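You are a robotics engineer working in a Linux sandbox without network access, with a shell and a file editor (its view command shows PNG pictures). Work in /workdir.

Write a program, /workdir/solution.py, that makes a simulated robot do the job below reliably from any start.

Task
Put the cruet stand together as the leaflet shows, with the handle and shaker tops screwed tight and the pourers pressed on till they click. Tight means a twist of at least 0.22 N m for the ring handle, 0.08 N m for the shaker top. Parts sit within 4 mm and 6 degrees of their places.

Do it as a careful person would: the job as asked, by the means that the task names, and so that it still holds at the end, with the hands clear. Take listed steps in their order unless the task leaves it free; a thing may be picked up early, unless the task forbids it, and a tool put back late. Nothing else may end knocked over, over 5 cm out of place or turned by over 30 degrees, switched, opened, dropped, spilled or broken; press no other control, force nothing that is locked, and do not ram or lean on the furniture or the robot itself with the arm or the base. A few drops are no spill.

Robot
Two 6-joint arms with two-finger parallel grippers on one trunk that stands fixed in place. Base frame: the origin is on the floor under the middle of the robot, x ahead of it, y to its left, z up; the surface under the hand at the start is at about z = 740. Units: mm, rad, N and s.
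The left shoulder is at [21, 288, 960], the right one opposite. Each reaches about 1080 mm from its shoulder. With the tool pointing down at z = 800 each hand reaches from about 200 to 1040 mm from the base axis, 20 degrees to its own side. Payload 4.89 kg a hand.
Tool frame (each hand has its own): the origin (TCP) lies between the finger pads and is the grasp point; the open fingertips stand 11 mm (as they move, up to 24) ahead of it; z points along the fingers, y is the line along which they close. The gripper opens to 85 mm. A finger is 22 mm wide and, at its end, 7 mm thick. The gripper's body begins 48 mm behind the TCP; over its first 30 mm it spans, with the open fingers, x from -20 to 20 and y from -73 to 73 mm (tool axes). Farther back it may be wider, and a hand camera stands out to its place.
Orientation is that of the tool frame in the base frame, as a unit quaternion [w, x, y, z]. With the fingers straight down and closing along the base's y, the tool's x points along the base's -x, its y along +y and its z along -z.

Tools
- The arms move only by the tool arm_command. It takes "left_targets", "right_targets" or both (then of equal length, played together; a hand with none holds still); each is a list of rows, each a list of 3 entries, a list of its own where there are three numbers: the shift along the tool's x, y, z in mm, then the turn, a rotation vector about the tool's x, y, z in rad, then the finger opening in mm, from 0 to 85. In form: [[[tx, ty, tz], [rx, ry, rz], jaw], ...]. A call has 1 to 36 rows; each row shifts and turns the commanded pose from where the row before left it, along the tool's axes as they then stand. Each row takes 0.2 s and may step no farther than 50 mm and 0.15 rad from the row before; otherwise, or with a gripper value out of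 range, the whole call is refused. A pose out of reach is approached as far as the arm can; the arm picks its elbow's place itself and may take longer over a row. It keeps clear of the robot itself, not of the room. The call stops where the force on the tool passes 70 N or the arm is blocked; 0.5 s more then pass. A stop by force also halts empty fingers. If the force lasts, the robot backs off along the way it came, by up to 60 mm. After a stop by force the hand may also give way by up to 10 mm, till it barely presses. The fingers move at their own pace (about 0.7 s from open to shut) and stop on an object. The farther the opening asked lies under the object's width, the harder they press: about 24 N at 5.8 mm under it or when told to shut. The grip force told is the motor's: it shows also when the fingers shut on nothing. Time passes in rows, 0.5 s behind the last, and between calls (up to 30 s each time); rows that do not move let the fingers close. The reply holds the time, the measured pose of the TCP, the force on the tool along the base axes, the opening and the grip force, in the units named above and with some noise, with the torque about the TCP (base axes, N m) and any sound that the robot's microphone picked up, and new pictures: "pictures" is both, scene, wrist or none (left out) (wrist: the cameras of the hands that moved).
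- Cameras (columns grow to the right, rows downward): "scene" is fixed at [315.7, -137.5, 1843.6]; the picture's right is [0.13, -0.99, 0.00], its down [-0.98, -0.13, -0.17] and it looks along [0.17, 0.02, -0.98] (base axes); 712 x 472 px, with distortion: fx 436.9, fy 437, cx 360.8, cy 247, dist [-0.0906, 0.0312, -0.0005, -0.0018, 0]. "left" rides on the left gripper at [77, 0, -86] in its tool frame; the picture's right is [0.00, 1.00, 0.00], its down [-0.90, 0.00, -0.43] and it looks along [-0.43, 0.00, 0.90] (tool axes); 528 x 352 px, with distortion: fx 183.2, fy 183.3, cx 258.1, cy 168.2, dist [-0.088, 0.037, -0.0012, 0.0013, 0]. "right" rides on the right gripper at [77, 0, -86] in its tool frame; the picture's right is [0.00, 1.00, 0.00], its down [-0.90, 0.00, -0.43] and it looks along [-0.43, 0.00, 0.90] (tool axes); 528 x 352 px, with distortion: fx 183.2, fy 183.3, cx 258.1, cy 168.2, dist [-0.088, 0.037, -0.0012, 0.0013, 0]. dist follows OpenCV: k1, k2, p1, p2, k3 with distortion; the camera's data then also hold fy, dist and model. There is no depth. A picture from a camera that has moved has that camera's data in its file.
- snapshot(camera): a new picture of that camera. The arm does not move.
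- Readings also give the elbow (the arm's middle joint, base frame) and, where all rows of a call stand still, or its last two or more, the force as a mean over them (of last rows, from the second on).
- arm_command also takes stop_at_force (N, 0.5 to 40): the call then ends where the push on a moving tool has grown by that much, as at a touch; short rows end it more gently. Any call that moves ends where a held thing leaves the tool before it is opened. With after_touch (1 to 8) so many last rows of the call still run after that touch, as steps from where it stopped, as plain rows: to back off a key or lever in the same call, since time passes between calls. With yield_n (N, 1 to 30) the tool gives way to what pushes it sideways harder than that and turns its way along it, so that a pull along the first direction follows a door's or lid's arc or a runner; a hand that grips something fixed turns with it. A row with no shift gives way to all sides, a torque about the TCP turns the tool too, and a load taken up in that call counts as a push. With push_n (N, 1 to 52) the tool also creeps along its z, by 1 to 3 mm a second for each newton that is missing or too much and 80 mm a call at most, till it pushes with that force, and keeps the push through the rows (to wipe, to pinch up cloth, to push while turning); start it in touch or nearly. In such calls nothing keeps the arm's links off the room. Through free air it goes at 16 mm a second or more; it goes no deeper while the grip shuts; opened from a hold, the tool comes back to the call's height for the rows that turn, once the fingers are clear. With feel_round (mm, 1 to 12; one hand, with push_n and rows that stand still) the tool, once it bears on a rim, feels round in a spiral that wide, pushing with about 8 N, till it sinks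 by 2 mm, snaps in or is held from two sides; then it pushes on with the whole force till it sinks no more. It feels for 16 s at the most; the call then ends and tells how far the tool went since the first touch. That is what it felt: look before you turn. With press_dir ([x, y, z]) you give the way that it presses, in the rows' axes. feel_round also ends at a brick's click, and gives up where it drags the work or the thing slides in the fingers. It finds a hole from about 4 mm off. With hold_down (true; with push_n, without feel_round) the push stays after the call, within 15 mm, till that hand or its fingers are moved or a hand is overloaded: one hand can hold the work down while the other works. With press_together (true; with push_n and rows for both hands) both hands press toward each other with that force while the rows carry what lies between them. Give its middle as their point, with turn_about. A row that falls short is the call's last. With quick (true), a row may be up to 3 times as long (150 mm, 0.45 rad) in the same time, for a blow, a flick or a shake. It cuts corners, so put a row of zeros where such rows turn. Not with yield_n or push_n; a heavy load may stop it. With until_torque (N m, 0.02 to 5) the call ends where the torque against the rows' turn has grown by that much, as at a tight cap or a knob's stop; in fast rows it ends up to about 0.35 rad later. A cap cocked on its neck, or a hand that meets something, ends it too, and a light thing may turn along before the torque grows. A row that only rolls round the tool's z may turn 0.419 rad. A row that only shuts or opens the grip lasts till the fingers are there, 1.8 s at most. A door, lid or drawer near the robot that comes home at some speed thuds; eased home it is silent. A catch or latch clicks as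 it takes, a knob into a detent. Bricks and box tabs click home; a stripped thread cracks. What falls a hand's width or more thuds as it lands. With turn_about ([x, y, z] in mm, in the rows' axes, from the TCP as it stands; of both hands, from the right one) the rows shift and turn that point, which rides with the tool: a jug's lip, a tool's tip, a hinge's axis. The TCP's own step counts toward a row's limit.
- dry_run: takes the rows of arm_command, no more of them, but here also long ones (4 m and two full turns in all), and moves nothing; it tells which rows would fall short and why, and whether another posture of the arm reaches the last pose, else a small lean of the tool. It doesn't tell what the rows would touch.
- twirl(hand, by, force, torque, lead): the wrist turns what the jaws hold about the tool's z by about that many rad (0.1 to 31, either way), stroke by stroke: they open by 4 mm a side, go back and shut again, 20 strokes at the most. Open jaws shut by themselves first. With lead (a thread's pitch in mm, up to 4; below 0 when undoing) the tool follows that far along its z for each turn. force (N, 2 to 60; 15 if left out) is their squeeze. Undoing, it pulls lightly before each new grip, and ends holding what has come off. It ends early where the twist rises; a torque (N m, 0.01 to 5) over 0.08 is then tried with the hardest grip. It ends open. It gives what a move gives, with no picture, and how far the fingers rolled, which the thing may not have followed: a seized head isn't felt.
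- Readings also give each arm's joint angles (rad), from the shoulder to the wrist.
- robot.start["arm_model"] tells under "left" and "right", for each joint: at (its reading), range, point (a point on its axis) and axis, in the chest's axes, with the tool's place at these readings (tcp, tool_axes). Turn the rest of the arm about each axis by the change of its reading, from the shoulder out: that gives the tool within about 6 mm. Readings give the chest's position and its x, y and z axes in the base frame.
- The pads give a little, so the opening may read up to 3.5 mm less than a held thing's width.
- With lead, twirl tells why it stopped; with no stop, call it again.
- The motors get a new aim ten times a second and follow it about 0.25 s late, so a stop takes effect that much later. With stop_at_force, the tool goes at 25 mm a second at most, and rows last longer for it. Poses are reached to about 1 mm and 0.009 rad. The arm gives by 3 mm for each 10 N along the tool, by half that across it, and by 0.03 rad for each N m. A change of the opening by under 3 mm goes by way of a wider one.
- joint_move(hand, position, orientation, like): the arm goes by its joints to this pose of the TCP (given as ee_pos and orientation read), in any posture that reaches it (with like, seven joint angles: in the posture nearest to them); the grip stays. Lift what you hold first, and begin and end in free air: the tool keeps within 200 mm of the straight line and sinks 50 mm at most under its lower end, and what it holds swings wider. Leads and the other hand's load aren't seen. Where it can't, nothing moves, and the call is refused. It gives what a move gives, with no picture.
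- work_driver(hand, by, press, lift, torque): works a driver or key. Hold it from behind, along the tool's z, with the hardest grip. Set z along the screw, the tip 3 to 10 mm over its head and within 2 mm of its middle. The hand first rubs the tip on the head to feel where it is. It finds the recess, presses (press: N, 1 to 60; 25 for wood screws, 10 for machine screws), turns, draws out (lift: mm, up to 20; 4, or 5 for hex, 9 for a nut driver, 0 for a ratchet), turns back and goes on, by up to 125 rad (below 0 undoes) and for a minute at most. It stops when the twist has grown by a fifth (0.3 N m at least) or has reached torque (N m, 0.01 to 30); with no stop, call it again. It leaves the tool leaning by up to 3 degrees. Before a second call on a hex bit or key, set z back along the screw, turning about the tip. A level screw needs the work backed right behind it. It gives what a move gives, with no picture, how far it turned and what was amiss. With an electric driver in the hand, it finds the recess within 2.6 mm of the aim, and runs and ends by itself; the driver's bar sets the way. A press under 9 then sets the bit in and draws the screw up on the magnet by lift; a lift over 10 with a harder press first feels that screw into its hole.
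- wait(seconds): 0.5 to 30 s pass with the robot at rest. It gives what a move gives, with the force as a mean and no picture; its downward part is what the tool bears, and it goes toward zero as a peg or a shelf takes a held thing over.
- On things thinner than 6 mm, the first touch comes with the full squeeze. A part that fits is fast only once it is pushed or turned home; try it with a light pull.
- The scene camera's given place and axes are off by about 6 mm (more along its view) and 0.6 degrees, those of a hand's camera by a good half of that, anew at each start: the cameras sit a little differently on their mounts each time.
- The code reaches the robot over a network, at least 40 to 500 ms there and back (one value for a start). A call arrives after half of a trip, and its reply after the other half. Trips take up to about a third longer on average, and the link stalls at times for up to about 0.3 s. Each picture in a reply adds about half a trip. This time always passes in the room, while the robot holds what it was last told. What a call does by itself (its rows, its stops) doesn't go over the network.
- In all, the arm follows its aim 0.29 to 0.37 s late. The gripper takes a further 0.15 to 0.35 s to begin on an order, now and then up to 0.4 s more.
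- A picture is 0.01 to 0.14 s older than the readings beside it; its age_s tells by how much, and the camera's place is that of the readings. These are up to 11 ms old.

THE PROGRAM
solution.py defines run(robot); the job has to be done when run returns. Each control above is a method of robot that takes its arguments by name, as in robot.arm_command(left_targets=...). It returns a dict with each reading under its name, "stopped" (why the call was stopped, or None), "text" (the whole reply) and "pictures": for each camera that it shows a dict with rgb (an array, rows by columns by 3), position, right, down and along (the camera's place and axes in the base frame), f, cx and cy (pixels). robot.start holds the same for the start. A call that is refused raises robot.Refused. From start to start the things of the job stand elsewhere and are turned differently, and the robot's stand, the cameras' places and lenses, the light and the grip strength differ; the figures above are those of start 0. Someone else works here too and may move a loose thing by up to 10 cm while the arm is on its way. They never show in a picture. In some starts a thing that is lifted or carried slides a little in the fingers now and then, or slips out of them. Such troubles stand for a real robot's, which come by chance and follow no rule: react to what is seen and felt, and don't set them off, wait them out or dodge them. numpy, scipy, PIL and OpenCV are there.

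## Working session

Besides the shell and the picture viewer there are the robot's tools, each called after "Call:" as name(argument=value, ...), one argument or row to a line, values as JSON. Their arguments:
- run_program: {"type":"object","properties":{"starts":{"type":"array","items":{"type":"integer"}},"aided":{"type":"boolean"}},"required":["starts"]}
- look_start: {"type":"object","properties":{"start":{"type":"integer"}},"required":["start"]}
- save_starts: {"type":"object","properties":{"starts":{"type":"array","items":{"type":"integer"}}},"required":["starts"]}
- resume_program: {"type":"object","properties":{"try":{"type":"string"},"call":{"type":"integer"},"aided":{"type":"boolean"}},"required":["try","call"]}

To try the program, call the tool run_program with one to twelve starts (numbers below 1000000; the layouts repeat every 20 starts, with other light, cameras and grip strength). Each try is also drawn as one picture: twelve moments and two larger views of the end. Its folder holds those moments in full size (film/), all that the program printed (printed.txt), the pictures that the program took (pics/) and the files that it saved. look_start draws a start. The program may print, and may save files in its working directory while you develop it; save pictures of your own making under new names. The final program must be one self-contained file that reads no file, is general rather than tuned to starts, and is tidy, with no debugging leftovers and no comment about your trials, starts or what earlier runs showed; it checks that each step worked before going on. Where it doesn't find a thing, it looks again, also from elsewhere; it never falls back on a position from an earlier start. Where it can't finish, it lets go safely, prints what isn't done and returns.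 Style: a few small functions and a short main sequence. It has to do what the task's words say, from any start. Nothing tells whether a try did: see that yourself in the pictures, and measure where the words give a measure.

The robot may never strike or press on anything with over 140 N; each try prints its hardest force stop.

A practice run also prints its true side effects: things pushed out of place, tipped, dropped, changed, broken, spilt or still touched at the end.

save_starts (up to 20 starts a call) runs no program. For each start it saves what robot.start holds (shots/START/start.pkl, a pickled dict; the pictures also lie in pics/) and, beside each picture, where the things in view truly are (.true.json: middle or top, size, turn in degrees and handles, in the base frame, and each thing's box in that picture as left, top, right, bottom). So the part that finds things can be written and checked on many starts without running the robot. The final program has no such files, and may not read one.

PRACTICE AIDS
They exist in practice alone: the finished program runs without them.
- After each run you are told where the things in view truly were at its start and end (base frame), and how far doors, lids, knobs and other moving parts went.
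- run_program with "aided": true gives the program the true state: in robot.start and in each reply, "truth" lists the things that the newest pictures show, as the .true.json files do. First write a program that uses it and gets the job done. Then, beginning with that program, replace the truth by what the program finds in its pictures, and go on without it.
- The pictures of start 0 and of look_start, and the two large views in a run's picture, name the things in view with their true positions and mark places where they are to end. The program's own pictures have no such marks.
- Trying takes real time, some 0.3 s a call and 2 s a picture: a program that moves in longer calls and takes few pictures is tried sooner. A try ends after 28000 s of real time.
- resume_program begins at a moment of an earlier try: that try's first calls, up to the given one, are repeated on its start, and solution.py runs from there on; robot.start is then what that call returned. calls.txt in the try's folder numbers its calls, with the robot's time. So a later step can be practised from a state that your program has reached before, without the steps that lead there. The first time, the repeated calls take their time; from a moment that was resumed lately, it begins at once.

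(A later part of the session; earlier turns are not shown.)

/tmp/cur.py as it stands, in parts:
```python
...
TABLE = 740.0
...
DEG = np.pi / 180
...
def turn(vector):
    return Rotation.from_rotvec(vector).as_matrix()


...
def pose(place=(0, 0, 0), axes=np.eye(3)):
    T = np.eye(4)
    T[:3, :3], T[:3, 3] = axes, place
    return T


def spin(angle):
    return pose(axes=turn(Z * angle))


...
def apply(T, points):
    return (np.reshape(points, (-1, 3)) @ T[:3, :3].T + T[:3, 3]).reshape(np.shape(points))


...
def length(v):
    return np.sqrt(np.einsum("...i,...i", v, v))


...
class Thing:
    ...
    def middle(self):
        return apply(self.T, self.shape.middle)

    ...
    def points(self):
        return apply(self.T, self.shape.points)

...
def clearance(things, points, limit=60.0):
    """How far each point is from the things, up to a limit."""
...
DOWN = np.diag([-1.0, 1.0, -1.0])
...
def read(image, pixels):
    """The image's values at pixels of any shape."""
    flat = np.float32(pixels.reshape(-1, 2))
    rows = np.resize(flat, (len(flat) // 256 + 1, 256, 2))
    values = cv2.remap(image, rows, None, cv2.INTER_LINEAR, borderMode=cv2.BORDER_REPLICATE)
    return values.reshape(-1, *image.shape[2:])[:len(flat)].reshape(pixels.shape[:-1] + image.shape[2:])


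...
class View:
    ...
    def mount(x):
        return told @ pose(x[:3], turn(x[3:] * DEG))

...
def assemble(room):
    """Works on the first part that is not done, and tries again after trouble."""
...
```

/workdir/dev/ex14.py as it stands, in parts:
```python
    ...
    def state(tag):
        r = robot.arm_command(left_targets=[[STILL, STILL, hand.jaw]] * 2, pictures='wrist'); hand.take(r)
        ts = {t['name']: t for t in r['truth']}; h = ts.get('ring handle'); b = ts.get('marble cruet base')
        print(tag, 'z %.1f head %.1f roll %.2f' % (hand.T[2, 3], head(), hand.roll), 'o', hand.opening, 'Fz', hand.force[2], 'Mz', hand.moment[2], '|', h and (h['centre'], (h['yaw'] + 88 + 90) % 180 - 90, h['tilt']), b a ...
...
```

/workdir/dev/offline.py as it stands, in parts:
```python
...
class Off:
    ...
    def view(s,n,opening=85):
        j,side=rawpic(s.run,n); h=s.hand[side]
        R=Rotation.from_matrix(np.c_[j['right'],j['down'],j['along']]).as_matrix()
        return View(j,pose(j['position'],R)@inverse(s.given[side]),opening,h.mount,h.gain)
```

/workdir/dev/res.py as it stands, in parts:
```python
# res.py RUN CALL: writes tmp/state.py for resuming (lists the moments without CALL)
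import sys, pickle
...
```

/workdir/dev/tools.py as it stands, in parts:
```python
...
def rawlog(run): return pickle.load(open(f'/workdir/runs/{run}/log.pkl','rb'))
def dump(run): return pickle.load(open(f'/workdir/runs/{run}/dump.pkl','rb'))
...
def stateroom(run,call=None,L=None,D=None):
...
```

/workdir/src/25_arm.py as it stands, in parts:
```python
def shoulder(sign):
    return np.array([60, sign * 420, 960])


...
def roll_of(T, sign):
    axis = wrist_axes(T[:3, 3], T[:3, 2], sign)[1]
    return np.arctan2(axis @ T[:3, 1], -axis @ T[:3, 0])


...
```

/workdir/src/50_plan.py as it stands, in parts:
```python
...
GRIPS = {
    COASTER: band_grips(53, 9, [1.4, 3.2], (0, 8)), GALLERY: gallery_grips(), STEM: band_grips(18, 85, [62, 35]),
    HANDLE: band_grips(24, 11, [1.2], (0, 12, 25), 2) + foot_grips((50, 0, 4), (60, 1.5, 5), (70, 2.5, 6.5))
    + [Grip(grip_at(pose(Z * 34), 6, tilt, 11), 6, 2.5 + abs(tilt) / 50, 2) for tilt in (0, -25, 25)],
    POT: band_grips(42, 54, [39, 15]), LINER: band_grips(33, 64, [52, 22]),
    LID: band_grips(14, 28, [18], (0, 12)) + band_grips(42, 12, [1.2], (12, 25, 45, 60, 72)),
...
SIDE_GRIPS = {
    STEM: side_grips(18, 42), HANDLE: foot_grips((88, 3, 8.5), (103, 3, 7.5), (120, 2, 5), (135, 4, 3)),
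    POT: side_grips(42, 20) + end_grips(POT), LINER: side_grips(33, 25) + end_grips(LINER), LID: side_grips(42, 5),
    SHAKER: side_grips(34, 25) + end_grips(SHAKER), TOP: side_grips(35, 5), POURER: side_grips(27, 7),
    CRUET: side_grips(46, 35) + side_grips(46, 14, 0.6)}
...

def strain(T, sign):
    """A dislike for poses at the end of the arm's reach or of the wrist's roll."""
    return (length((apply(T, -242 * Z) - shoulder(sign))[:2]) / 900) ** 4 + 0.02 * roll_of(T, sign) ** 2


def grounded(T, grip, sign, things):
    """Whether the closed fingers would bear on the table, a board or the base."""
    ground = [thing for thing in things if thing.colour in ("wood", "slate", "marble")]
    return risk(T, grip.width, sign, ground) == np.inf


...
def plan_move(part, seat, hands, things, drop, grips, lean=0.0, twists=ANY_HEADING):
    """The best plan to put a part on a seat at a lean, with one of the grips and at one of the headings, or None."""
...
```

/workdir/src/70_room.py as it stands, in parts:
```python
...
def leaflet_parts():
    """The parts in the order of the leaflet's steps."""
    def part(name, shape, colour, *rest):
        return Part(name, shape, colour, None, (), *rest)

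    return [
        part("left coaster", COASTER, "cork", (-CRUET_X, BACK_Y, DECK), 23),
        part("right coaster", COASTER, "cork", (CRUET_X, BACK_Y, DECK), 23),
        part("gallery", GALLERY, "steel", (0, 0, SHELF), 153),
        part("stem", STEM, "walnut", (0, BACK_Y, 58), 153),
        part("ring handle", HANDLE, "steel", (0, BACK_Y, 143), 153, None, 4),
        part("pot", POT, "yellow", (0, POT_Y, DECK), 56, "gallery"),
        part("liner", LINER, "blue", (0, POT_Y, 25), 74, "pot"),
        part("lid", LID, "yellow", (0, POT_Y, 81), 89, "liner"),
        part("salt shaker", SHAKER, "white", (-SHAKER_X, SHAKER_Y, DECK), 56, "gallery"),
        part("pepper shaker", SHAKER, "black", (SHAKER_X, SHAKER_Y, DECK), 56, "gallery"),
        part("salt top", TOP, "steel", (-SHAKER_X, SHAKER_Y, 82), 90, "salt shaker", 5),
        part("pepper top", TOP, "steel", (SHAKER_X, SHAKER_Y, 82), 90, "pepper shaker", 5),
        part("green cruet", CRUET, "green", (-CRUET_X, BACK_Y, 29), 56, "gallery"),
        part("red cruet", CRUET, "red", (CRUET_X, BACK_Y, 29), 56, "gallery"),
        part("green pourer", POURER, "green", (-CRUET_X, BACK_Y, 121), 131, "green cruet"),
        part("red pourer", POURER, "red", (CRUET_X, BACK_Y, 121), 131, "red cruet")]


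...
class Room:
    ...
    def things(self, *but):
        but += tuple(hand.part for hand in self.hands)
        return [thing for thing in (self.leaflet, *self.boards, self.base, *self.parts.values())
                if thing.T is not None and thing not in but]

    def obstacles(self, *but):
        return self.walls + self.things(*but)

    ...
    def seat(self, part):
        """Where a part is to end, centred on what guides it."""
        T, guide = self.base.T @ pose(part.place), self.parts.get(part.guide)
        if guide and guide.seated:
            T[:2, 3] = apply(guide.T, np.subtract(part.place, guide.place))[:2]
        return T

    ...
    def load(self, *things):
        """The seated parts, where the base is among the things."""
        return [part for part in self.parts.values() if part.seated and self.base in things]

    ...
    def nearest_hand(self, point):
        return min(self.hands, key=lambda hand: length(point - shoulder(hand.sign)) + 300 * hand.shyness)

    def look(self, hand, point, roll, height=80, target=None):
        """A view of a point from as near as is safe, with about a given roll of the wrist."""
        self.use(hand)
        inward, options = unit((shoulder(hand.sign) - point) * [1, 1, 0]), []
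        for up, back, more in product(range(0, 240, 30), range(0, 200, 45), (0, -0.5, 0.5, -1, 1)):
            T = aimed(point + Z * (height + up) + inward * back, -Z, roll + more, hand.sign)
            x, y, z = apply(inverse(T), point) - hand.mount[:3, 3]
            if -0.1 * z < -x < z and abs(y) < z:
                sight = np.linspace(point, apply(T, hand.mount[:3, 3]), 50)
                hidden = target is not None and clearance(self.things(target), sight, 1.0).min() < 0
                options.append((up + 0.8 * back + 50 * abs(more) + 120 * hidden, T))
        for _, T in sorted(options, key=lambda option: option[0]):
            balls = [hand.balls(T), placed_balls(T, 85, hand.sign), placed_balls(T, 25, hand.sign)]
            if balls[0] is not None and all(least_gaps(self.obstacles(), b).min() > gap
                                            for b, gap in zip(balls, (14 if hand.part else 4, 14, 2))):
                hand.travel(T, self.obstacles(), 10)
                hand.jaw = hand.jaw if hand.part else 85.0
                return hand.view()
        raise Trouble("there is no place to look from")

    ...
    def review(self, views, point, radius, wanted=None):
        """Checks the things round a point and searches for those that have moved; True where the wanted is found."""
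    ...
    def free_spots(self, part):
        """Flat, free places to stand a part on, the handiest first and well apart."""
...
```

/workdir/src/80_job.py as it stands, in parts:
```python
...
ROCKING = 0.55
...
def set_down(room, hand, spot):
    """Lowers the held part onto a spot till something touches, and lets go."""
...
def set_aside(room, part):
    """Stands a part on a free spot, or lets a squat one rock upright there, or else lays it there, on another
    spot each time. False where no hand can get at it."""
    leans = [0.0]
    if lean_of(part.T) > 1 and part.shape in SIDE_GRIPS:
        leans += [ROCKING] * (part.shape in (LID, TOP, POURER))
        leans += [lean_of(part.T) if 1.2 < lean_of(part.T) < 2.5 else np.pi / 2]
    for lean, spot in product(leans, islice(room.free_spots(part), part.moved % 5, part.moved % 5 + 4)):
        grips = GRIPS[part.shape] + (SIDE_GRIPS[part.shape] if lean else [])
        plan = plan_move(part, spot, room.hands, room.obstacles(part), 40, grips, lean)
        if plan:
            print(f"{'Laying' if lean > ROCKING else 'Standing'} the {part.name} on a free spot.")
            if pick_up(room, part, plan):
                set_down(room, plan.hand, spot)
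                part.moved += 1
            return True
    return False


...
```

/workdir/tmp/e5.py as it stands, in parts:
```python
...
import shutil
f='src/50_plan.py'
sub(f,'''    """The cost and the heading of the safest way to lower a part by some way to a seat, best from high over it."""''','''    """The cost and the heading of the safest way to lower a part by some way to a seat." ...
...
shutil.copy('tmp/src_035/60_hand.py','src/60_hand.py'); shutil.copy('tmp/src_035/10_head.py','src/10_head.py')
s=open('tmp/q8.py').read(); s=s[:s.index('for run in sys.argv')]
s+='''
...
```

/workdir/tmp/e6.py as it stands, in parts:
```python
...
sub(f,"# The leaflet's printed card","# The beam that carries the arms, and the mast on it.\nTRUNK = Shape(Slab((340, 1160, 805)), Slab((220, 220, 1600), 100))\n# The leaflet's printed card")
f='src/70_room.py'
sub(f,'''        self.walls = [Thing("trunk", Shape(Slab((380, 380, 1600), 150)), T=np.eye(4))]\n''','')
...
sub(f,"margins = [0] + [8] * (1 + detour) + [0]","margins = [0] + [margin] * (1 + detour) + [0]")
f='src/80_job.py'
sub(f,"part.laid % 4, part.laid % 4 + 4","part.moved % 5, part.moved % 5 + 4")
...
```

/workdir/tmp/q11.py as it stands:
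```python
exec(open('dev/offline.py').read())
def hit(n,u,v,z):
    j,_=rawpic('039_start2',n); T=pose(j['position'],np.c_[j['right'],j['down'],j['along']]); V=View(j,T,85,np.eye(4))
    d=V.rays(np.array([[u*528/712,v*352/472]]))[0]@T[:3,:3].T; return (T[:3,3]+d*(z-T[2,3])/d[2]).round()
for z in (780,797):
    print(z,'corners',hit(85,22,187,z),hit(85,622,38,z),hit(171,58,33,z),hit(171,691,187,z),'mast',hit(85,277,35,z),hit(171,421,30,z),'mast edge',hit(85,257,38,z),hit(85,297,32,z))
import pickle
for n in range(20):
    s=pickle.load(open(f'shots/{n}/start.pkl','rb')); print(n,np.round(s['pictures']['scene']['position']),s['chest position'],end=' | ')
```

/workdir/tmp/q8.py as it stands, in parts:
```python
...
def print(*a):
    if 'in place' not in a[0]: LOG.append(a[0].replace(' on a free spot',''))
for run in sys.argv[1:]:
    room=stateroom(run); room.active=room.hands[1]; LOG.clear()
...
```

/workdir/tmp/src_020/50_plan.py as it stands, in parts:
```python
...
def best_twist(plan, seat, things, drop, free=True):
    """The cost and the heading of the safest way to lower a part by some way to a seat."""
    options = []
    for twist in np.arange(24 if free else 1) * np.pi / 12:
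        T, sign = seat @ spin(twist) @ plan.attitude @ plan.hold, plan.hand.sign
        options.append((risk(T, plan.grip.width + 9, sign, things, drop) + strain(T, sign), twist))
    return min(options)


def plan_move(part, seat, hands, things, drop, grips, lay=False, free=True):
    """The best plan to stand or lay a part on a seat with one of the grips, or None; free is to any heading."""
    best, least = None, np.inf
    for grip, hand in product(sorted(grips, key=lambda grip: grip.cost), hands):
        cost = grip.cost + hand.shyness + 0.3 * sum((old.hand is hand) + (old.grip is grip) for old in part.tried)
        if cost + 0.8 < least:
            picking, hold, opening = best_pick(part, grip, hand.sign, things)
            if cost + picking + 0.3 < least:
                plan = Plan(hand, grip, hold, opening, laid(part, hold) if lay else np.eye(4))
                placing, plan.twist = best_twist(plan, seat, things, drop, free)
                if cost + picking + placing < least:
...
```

```bash
cd /workdir; python3 - <<'E'
s=open('tmp/q8.py').read()
s=s[:s.index('for run in sys.argv')]
s+='''
def real_find_again(room,thing):
    point = np.array([*thing.middle[:2], TABLE]); hand = room.active if room.active.part else room.nearest_hand(point)
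    [room.look(hand, point, roll, 200) for roll in (-2.1, 0, 2.1)]
_pk=pick_up
def pick_up(room,part,plan):
    T=part.T@plan.hold; LOG.append('[%s %s wrist %s]'%(plan.hand.side,part.name,apply(T,-242*Z).round())) if V else None
    return _pk(room,part,plan)
C={}
def case(run,name,xy,heading,lean=90):
    if run not in C: C[run]=(rawlog(run)[:1],dump(run))
    room=stateroom(run,None,*C[run]); room.active=room.hands[1]; LOG.clear()
    for h in room.hands: h.T=pose([420,h.sign*400,1090],DOWN)
    part=room.parts[name]
    for p in room.parts.values():
        if p is part: break
        p.T=room.seat(p); p.seated=p.tight=True
    R=turn(Z*heading*DEG)@turn(Y*lean*DEG)
    part.T=pose([*(np.array(xy)-(R@part.shape.middle)[:2]),TABLE-(part.shape.points@R[2]).min()],R)
    if clearance([t for t in room.things(part)],part.points).min()<2: return 'skip',[]
    room.parts={k:p for k,p in room.parts.items()}
    global to_do
    to_do=lambda room:[part]*(not part.done)
    try: real_find_again(room,part); assemble(room); return 'ok',list(LOG)
    except Trouble as t: return 'FAIL %s'%t,list(LOG)
if __name__=='__main__':
    V=True
    builtins.print(case('034_start19','red cruet',(269,-369),141))
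    V=False
    if len(sys.argv)>1:
        rng=np.random.default_rng(int(sys.argv[1]))
        for i in range(int(sys.argv[2])):
            name=rng.choice(['red cruet','pepper shaker','liner','pot','red pourer']); xy=(int(rng.uniform(262,360)),int(rng.choice([rng.uniform(-385,-200),rng.uniform(200,650)]))); h=int(rng.uniform(0,360))
            r=case('034_start19',name,xy,h,108 if 'pourer' in name else 90); builtins.print(name,xy,h,r[0],[l for l in r[1] if 'Troub' in l][:2],flush=True)
'''
open('tmp/q11.py','w').write(s)
E
(timeout 200 python3 tmp/q11.py 1 30 > tmp/q11old.txt 2>&1 &) ; sleep 8; cp -r src tmp/src_046
python3 - <<'E'
p='src/70_room.py'
s=open(p).read()
s=s.replace("product(range(0, 240, 30), range(0, 200, 45), (0, -0.5, 0.5, -1, 1))","product(range(0, 240, 30), range(-180, 200, 45), (0, -0.5, 0.5, -1, 1))")
s=s.replace("up + 0.8 * back + 50 * abs(more) + 120 * hidden","up + max(0.8 * back, -2 * back) + 50 * abs(more) + 120 * hidden")
open(p,'w').write(s)
E
timeout 200 python3 tmp/q11.py 1 30 > tmp/q11new.txt 2>&1; cat tmp/q11old.txt; echo; cat tmp/q11new.txt
```

```text
('FAIL there is no place to look from', [])
liner (355, 626) 112 ok []
red pourer (343, -309) 9 ok []
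red pourer (314, 554) 109 FAIL there is no place to look from []
red cruet (275, -310) 94 FAIL there is no place to look from []
red cruet (289, 641) 346 ok []
red cruet (315, 272) 349 ok []
liner (273, 549) 220 FAIL there is no place to look from []
pot (265, 406) 22 FAIL there is no place to look from []
liner (345, 317) 302 ok []
liner (312, 266) 295 ok []
red cruet (339, 561) 68 ok []
liner (345, -225) 169 ok []
pot (262, -265) 300 FAIL there is no place to look from []
red pourer (283, -266) 346 FAIL there is no place to look from []
red pourer (309, -219) 212 ok []
red pourer (327, -214) 318 ok []
red cruet (286, 295) 299 FAIL there is no place to look from []
pepper shaker (342, -354) 114 FAIL there is no place to look from []
red cruet (279, 202) 94 ok []
liner (272, -267) 261 FAIL there is no place to look from []
liner (304, 484) 291 FAIL there is no place to look from []
pepper shaker (315, -348) 87 FAIL there is no place to look from []
red cruet (269, -337) 251 FAIL there is no place to look from []
pot (298, -307) 164 FAIL there is no place to look from []
pepper shaker (344, 364) 161 FAIL there is no place to look from []
liner (272, -347) 113 FAIL there is no place to look from []
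pot (318, -205) 284 ok []
pot (320, 510) 180 FAIL there is no place to look from []
liner (309, -345) 182 FAIL there is no place to look from []
pepper shaker (290, 436) 53 FAIL there is no place to look from []

('FAIL there is no place to look from', ['Standing the red cruet.', '[left red cruet wrist [ 282. -221.  977.]]', 'Trouble: there is no place to look from.', 'Standing the red cruet.', '[left red cruet wrist [ 290. -227.  977.]]', 'Trouble: there is no place to look from.', 'Standing the red cruet.', '[left red cruet wrist [ 282. -221.  977.]]', 'Trouble: there is no place to look from.', 'Standing the red cruet.', '[left red cruet wrist [ 290. -227.  977.]]', 'Trouble: there is no place to look from.'])
liner (355, 626) 112 ok []
red pourer (343, -309) 9 ok []
red pourer (314, 554) 109 ok []
red cruet (275, -310) 94 ok []
red cruet (289, 641) 346 ok []
red cruet (315, 272) 349 ok []
liner (273, 549) 220 ok []
pot (265, 406) 22 ok []
liner (345, 317) 302 ok []
liner (312, 266) 295 ok []
red cruet (339, 561) 68 ok []
liner (345, -225) 169 ok []
pot (262, -265) 300 ok []
red pourer (283, -266) 346 ok []
red pourer (309, -219) 212 ok []
red pourer (327, -214) 318 ok []
red cruet (286, 295) 299 ok []
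pepper shaker (342, -354) 114 ok []
red cruet (279, 202) 94 ok []
liner (272, -267) 261 ok []
liner (304, 484) 291 ok []
pepper shaker (315, -348) 87 ok []
red cruet (269, -337) 251 ok []
pot (298, -307) 164 ok []
pepper shaker (344, 364) 161 ok []
liner (272, -347) 113 FAIL there is no place to look from ['Trouble: there is no place to look from.', 'Trouble: there is no place to look from.']
pot (318, -205) 284 ok []
pot (320, 510) 180 ok []
liner (309, -345) 182 ok []
pepper shaker (290, 436) 53 ok []
```

```bash
cd /workdir; grep -c FAIL tmp/q11old.txt; python3 - <<'E'
p='src/50_plan.py'
s=open(p).read()
old=s[s.index('def strain'):s.index('def grounded')]
new='''def strain(T, sign):
    """A dislike for poses at the end of the arm's reach or of the wrist's roll, or close to the other arm."""
    wrist = apply(T, -242 * Z)[:2]
    crowded = length(wrist - [300, -sign * 420]) < 240
    return (length(wrist - shoulder(sign)[:2]) / 900) ** 4 + 0.02 * roll_of(T, sign) ** 2 + 3 * crowded


'''
open(p,'w').write(s.replace(old,new))
E
(timeout 280 python3 tmp/q8.py $(cd runs; ls -d 033_* 034_*) > tmp/q8a.txt 2>&1; echo done >> tmp/q8a.txt) & timeout 200 python3 tmp/q11.py 1 60 > tmp/q11new.txt 2>&1; head -1 tmp/q11new.txt; grep -v "ok \[\]" tmp/q11new.txt | tail -n +2; wc -l tmp/q11new.txt; cat dev/dbg.py; cat tmp/q8a.txt
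```

```text
19
('FAIL there is no place to look from', ['Standing the red cruet.', '[left red cruet wrist [ 282. -221.  977.]]', 'Trouble: there is no place to look from.', 'Standing the red cruet.', '[left red cruet wrist [ 282. -221.  977.]]', 'Trouble: there is no place to look from.', 'Standing the red cruet.', '[left red cruet wrist [ 282. -221.  977.]]', 'Trouble: there is no place to look from.', 'Standing the red cruet.', '[left red cruet wrist [ 282. -221.  977.]]', 'Trouble: there is no place to look from.'])
liner (272, -347) 113 FAIL there is no place to look from ['Trouble: there is no place to look from.', 'Trouble: there is no place to look from.']
pot (339, 501) 249 FAIL there is no place to look from ['Trouble: there is no place to look from.', 'Trouble: there is no place to look from.']
61 tmp/q11new.txt


# ---- development only: trace to debug.txt and keep the room's state at each step
import builtins as _bi, time as _tm
DUMP = {'states': {}, 'fits': []}
_dbg = open('debug.txt', 'w')
def _n(): return len(REC.log) - 1
def note(*a):
    _bi.print('[%d %.0fs]' % (_n(), REC.log[-1][2].get('time', 0)), *a, file=_dbg); _dbg.flush()
def print(*a):
    note(*a)
    if 'dev time cap' in str(a[0]): raise KeyboardInterrupt('dev time cap')
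    if 'is in place' not in str(a[0]): _bi.print('[%d]' % _n(), *a)
def _f(v, d=1): return np.round(np.array(v, float), d).tolist()
def _all(room): return (room.base, *room.boards, *room.parts.values())
def _state(room):
    return dict(T=[None if t.T is None else t.T.tolist() for t in _all(room)], seated=[p.seated for p in room.parts.values()],
                hands=[(h.mount.tolist(), np.array(h.gain).tolist(), h.jaw) for h in room.hands], area=room.area.tolist(),
                leaflet=(room.leaflet.T.tolist(), float(room.leaflet.shape.half[0] * 2)),
                active=room.active.side, measured=room.measured_by and room.measured_by.side)
def _load(room, st):
    for t, T in zip(_all(room), st['T']): t.T = None if T is None else np.array(T)
    for p, s in zip(room.parts.values(), st['seated']): p.seated, p.tight = s, s and p.name != st['at']
    for h, (m, g, j) in zip(room.hands, st['hands']): h.mount, h.gain, h.jaw = np.array(m), np.array(g), j
    side = {h.side: h for h in room.hands}
    room.active, room.measured_by = side[st['active']], side.get(st['measured'])
    room.walls = [Thing("trunk", TRUNK, T=np.eye(4))]
    g = globals(); a, b = g['find_leaflet'], g['find_table']
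    g['find_leaflet'] = lambda v, p: np.array(st['leaflet'][0])
    g['find_table'] = lambda v: np.array(st['area']); room.find = lambda *a: True
    room.map_out([], None); del room.find
    g['find_leaflet'], g['find_table'] = a, b
def _truth(thing):
    for _, _, r in REC.log[::-1][:12]:
        ts = [t for t in r.get('truth') or [] if 'centre' in t] if not isinstance(r.get('truth'), dict) else r['truth'].get('things', [])
        ts = [t for t in ts if length(np.array(t['centre']) - thing.middle) < 12]
        if ts:
            t = min(ts, key=lambda t: length(np.array(t['centre']) - thing.middle))
            return 'err %s tilt %s' % (_f(thing.middle - t['centre']), t['tilt'])
    return ''
def _wrap(owner, name, before=None, after=None):
    old = owner[name] if isinstance(owner, dict) else getattr(owner, name)
    def new(*a, **k):
        if before: before(*a, **k)
        t0 = _tm.process_time(); r = old(*a, **k)
        if after: after(r, *a, **k)
        if _tm.process_time() - t0 > 20 and name not in ('bring', 'fasten', 'survey'): note(name, 'cpu %.0f' % (_tm.process_time() - t0))
        return r
    owner.__setitem__(name, new) if isinstance(owner, dict) else setattr(owner, name, new)
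_G = globals()
_T0 = _tm.time()
def _snap(room, part):
    if _tm.time() - _T0 > 5000: raise Trouble('dev time cap')
    DUMP['states'][_n()] = dict(_state(room), at=part.name); note('--', part.name, 'seated' * part.seated)
_wrap(_G, 'bring', _snap); _wrap(_G, 'fasten', _snap)
def _plan(room, part, p):
    note('pick', part.name, _f(part.middle), 'lean %.0f' % (lean_of(part.T) / DEG), p.hand.side, 'tilt %.0f w%d/%d' % (np.degrees(np.arccos(min(1, -p.hold[2, 2]))), p.grip.width, p.opening))
_wrap(_G, 'pick_up', _plan, lambda r, room, part, p: note('  picked', r, 'opening', p.hand.opening))
def _conf(r, room, thing, views):
    note('  confirm', thing.name, r, _f(thing.middle), 'lean %.1f' % (lean_of(thing.T) / DEG), 'merit', [_f(merit(thing, thing.T, [v], room.things(thing)), 2) for v in views], _truth(thing))
    DUMP['fits'].append((_n(), thing.name, thing.T))
_wrap(Room, 'confirm', None, _conf)
_wrap(Room, 'find', None, lambda r, room, wanted, *a: note('  find', r, [(t.name, None if t.T is None else (_f(t.middle, 0), round(lean_of(t.T) / DEG))) for t in wanted]))
def _ms(r, room, hand, fresh=()):
    for p in fresh: note('  stand', p.name, 'off', _f(apply(inverse(room.base.T), p.T[:3, 3]) - p.place), 'amiss' * (p in r), _truth(p))
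_wrap(Room, 'measure_stand', None, _ms)
_wrap(_G, 'lower', None, lambda r, hand, seat: note('  lowered', _f((hand.T - tool_at(hand, seat, hand.part.thread))[:3, 3]), 'F', _f(hand.force)))
def _held(tag):
    def f(*a):
        hand = a[-3]; t = Thing(hand.part.name, hand.part.shape, T=hand.T @ inverse(hand.plan.hold))
        DUMP['fits'].append((_n(), tag + ' ' + t.name, t.T))
        if tag == 'before' or not np.allclose(t.T, DUMP['fits'][-2][2]): note('  ' + tag, _truth(t), 'lean %.1f' % (lean_of(t.T) / DEG))
    return f
_wrap(_G, 'check_hold', _held('before'), _held('held'))
_wrap(_G, 'twist_reaches', None, lambda r, hand, *t: note('  twist', r, _f(hand.moment, 2)))
_wrap(_G, 'press_and_turn', None, lambda r, *a: note('  press_and_turn', r, [x[2][a[1].side + '_moment'][2] for x in REC.log[-10:-2]]))
_wrap(_G, 'free_rolls', None, lambda r, *a: note('  rolls', _f(r)))
if 'STATE' in _G:
    Room.survey = lambda room: _load(room, STATE)
    _hi = Hand.__init__
    def _init(s, robot, side):
        robot.start['pictures'].setdefault(side, dict(position=[0, 0, 0], right=X, down=Y, along=Z)); _hi(s, robot, side)
    Hand.__init__ = _init
033_start400 ['Standing the pepper shaker.']
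033_start401 ['Standing the lid.']
033_start402 ['Standing the salt shaker.']
033_start403 ['Standing the left coaster.', 'Standing the right coaster.']
033_start404 ['Laying the red cruet.', 'Standing the red cruet.']
033_start405 []
033_start406 ['Trouble: there is no free way for the right hand.']
033_start407 []
```

```bash
cd /workdir; pkill -f q8.py; python3 - <<'E'
p='src/50_plan.py'
s=open(p).read()
old=s[s.index('def strain'):s.index('def grounded')]
new='''def crowded(T, sign):
    """Whether the wrist is close to the other arm where that is parked."""
    return length(apply(T, -242 * Z)[:2] - [300, -sign * 420]) < 240


def strain(T, sign):
    """A dislike for poses at the end of the arm's reach or of the wrist's roll, or close to the other arm."""
    reach = length((apply(T, -242 * Z) - shoulder(sign))[:2])
    return (reach / 900) ** 4 + 0.02 * roll_of(T, sign) ** 2 + 3 * crowded(T, sign)


'''
open(p,'w').write(s.replace(old,new))
p='src/80_job.py'
s=open(p).read()
old='''    for lean, spot in product(leans, islice(room.free_spots(part), part.moved % 5, part.moved % 5 + 4)):
        grips = GRIPS[part.shape] + (SIDE_GRIPS[part.shape] if lean else [])
        plan = plan_move(part, spot, room.hands, room.obstacles(part), 40, grips, lean)
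        if plan:
            print(f"{'Laying' if lean > ROCKING else 'Standing'} the {part.name} on a free spot.")
            if pick_up(room, part, plan):
                set_down(room, plan.hand, spot)
                part.moved += 1
            return True
    return False
'''
new='''    options = []
    for lean, spot in product(leans, islice(room.free_spots(part), part.moved % 5, part.moved % 5 + 4)):
        grips = GRIPS[part.shape] + (SIDE_GRIPS[part.shape] if lean else [])
        plan = plan_move(part, spot, room.hands, room.obstacles(part), 40, grips, lean)
        if plan:
            options.append((crowded(part.T @ plan.hold, plan.hand.sign), lean, spot, plan))
            if not options[-1][0]:
                break
    if not options:
        return False
    _, lean, spot, plan = min(options, key=lambda option: option[0])
    print(f"{'Laying' if lean > ROCKING else 'Standing'} the {part.name} on a free spot.")
    if pick_up(room, part, plan):
        set_down(room, plan.hand, spot)
        part.moved += 1
    return True
'''
assert old in s
open(p,'w').write(s.replace(old,new))
s=open('tmp/q11.py').read()
s=s.replace("    V=False\n","    builtins.print(case('034_start19','pot',(339,501),249)); builtins.print(case('034_start19','liner',(272,-347),113))\n    V=False\n")
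open('tmp/q11.py','w').write(s)
E
timeout 100 python3 tmp/q11.py; for n in $(ls runs/041_start503/pics | grep png | sed -n 22,32p); do python3 -c "
import json;j=json.load(open('runs/041_start503/pics/${n%png}json'));print('$n',[round(v) for v in j['position']])"; done
```

```text
('ok', ['Laying the red cruet.', '[right red cruet wrist [ 422. -493.  944.]]', 'Standing the red cruet.', '[left red cruet wrist [600. 104. 953.]]', '[left red cruet wrist [ 433.   13. 1042.]]'])
('ok', ['Laying the pot.', '[left pot wrist [407. 677. 943.]]', 'Standing the pot.', '[left pot wrist [455.  92. 942.]]', '[left pot wrist [ 484.  369. 1049.]]'])
('FAIL there is no place to look from', ['Standing the liner.', '[left liner wrist [ 263. -175.  975.]]', 'Trouble: there is no place to look from.', 'Standing the liner.', '[left liner wrist [ 263. -175.  975.]]', 'Trouble: there is no place to look from.', 'Standing the liner.', '[left liner wrist [ 263. -175.  975.]]', 'Trouble: there is no place to look from.', 'Standing the liner.', '[left liner wrist [ 263. -175.  975.]]', 'Trouble: there is no place to look from.'])
057_left.png [501, 342, 916]
061_left.png [577, 390, 912]
071_left.png [520, 237, 938]
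073_left.png [520, 239, 875]
080_left.png [404, 110, 984]
083_left.png [441, 262, 985]
086_left.png [485, 273, 912]
089_left.png [519, 374, 878]
098_left.png [418, 199, 1014]
100_left.png [419, 202, 897]
109_left.png [443, 261, 985]
```

```bash
cd /workdir; sed -i 's/\[300, -sign \* 420\]) < 240/[300, -sign * 420]) < 260/' src/50_plan.py
(timeout 900 python3 tmp/q8.py $(cd runs; ls -d 033_* 034_*) > tmp/q8a.txt 2>&1; echo done >> tmp/q8a.txt; timeout 400 python3 tmp/q11.py 1 80 > tmp/q11new.txt 2>&1 ) > /dev/null 2>&1 &
cat > tmp/s619.py <<'E'
exec(open('dev/offline.py').read())
o=Off('046_start619'); room=o.room
room.base.T=pose([649,148,TABLE])@spin(-29*DEG); seated=[]
for p in room.parts.values():
    s=p.name not in ('red cruet','green pourer','red pourer'); seated.append(s)
    if s: p.T=room.seat(p); p.seated=p.tight=True
p=room.parts['red cruet']; p.T=pose([330,-330,TABLE]); room.active=room.hands[1]
print(room.review([o.view(n) for n in (629,631,633,636,638)],np.array([330,-330,TABLE]),350,p),p.middle,p.T[:3,2])
al=(room.base,*room.boards,*room.parts.values())
st=dict(T=[t.T.tolist() for t in al],seated=seated,hands=[(h.mount.tolist(),np.array(h.gain).tolist(),85.0) for h in room.hands],area=room.area.tolist(),leaflet=(room.leaflet.T.tolist(),0),active='right',measured=None,at='red cruet')
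open('tmp/state.py','w').write('\nSTATE = '+repr(st)+'\n')
E
timeout 300 python3 tmp/s619.py && ./mk.sh tmp/state.py dev/dbg.py
```

```text
True [ 268.3  -368.68  764.21] [-0.78  0.63  0.02]
```

Call:
resume_program(
  try="046_start619",
  call=593,
)

```text
start 619: the program ran to its end; ended at 1973 s after 161 calls; force stops 0; side effects: none; picture: runs/048_start619/film.png
truly, at the start (base frame, mm): marble cruet base middle [649.0, 147.0, 816.0], turned -30.0 degrees; ring gallery middle [680.0, 530.0, 754.0], turned 133.0 degrees; wooden stem middle [731.0, 349.0, 791.0], turned -88.0 degrees; cork coaster middle [430.0, 241.0, 744.0], turned -47.0 degrees; green oil cruet middle [363.0, -102.0, 791.0], turned -174.0 degrees; cork coaster middle [551.0, 368.0, 753.0], turned -3.0 degrees; red vinegar cruet middle [525.0, -189.0, 800.0], turned 15.0 degrees; white salt shaker middle [629.0, -282.0, 775.0], turned 83.0 degrees; black pepper shaker middle [713.0, -282.0, 775.0], turned -55.0 degrees; yellow mustard pot middle [814.0, -231.0, 767.0], turned -135.0 degrees; blue pot liner middle [657.0, -49.0, 781.0], turned 16.0 degrees; yellow pot lid middle [483.0, -127.0, 763.0], turned 180.0 degrees; ring handle middle [348.0, 227.0, 768.0], turned 168.0 degrees; green pourer middle [847.0, -103.0, 760.0], turned 172.0 degrees; red pourer middle [417.0, 137.0, 760.0], turned 101.0 degrees; shaker top middle [437.0, -229.0, 747.0], turned -76.0 degrees
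truly, at the end (base frame, mm): marble cruet base middle [649.0, 148.0, 816.0], turned -29.0 degrees; ring gallery middle [647.0, 146.0, 793.0], turned -29.0 degrees; wooden stem middle [660.0, 168.0, 840.0], turned -103.0 degrees; cork coaster middle [706.0, 143.0, 764.0], turned -46.0 degrees; green oil cruet middle [615.0, 195.0, 820.0], turned -41.0 degrees; cork coaster middle [615.0, 194.0, 764.0], turned -3.0 degrees; red vinegar cruet middle [707.0, 144.0, 820.0], turned -161.0 degrees; white salt shaker middle [577.0, 157.0, 795.0], turned 62.0 degrees; black pepper shaker middle [693.0, 92.0, 795.0], turned 13.0 degrees; yellow mustard pot middle [633.0, 121.0, 787.0], turned -101.0 degrees; blue pot liner middle [633.0, 121.0, 797.0], turned 47.0 degrees; yellow pot lid middle [633.0, 122.0, 835.0], turned -105.0 degrees; ring handle middle [661.0, 169.0, 911.0], turned 149.0 degrees; green pourer middle [615.0, 195.0, 881.0], turned 112.0 degrees; red pourer middle [707.0, 144.0, 881.0], turned 102.0 degrees; shaker top middle [577.0, 157.0, 830.0], turned -147.0 degrees
[0] Laying the red cruet on a free spot.
[22] Standing the red cruet on a free spot.
[37] Trouble: the left hand was stopped: stopped in row 8 (left hand): the held thing left the tool; the commanded pose is now the measured one.
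[51] Standing the red cruet on a free spot.
[161] real 333 s, cpu 21 s, 162 calls
```

```bash
cd /workdir; cat src/*.py > solution.py; python3 -m py_compile solution.py; awk 'length>120' src/*.py; diff tmp/solution_046.py solution.py; cat tmp/q8a.txt; head -3 tmp/q11new.txt | cut -c1-260; tail -n +4 tmp/q11new.txt | grep -v "ok \[\]" | cut -c1-200; wc -l tmp/q11new.txt; pgrep -af "tmp/q" 
```

```text
952a953,957
> def crowded(T, sign):
>     """Whether the wrist is close to the other arm where that is parked."""
>     return length(apply(T, -242 * Z)[:2] - [300, -sign * 420]) < 260
> 
> 
954,955c959,961
<     """A dislike for poses at the end of the arm's reach or of the wrist's roll."""
<     return (length((apply(T, -242 * Z) - shoulder(sign))[:2]) / 900) ** 4 + 0.02 * roll_of(T, sign) ** 2
---
>     """A dislike for poses at the end of the arm's reach or of the wrist's roll, or close to the other arm."""
>     reach = length((apply(T, -242 * Z) - shoulder(sign))[:2])
>     return (reach / 900) ** 4 + 0.02 * roll_of(T, sign) ** 2 + 3 * crowded(T, sign)
1258c1264
<         for up, back, more in product(range(0, 240, 30), range(0, 200, 45), (0, -0.5, 0.5, -1, 1)):
---
>         for up, back, more in product(range(0, 240, 30), range(-180, 200, 45), (0, -0.5, 0.5, -1, 1)):
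1264c1270
<                 options.append((up + 0.8 * back + 50 * abs(more) + 120 * hidden, T))
---
>                 options.append((up + max(0.8 * back, -2 * back) + 50 * abs(more) + 120 * hidden, T))
1591a1598
>     options = []
1596,1601c1603,1613
<             print(f"{'Laying' if lean > ROCKING else 'Standing'} the {part.name} on a free spot.")
<             if pick_up(room, part, plan):
<                 set_down(room, plan.hand, spot)
<                 part.moved += 1
<             return True
<     return False
---
>             options.append((crowded(part.T @ plan.hold, plan.hand.sign), lean, spot, plan))
>             if not options[-1][0]:
>                 break
>     if not options:
>         return False
>     _, lean, spot, plan = min(options, key=lambda option: option[0])
>     print(f"{'Laying' if lean > ROCKING else 'Standing'} the {part.name} on a free spot.")
>     if pick_up(room, part, plan):
>         set_down(room, plan.hand, spot)
>         part.moved += 1
>     return True
033_start400 ['Standing the pepper shaker.']
033_start401 ['Standing the lid.']
033_start402 ['Standing the salt shaker.']
033_start403 ['Standing the left coaster.', 'Standing the right coaster.']
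033_start404 ['Laying the red cruet.', 'Standing the red cruet.']
033_start405 []
033_start406 ['Trouble: there is no free way for the right hand.']
033_start407 []
033_start408 ['Standing the pepper top.']
033_start409 ['Standing the liner.', 'Laying the red cruet.', 'Standing the red cruet.']
033_start410 ['Standing the left coaster.', 'Standing the right coaster.', 'Standing the pot.', 'Standing the pepper top.']
033_start411 []
034_start12 []
034_start13 []
034_start14 ['Standing the right coaster.', 'Standing the green pourer.']
034_start15 ['Standing the right coaster.']
034_start16 ['Standing the pepper top.', 'Laying the green pourer.', 'Standing the green pourer.']
034_start17 ['Laying the red cruet.', 'Standing the red cruet.']
034_start18 ['Standing the salt top.', 'Standing the green cruet.']
034_start19 []
done
('ok', ['Laying the red cruet.', '[right red cruet wrist [ 422. -493.  944.]]', 'Standing the red cruet.', '[left red cruet wrist [600. 104. 953.]]', '[left red cruet wrist [ 433.   13. 1042.]]'])
('ok', ['Laying the pot.', '[left pot wrist [407. 677. 943.]]', 'Standing the pot.', '[left pot wrist [455.  92. 942.]]', '[left pot wrist [ 484.  369. 1049.]]'])
('ok', ['Laying the liner.', '[right liner wrist [ 362. -559.  886.]]', 'Standing the liner.', '[left liner wrist [547. 134. 947.]]', '[left liner wrist [ 402.  275. 1054.]]'])
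83 tmp/q11new.txt
```

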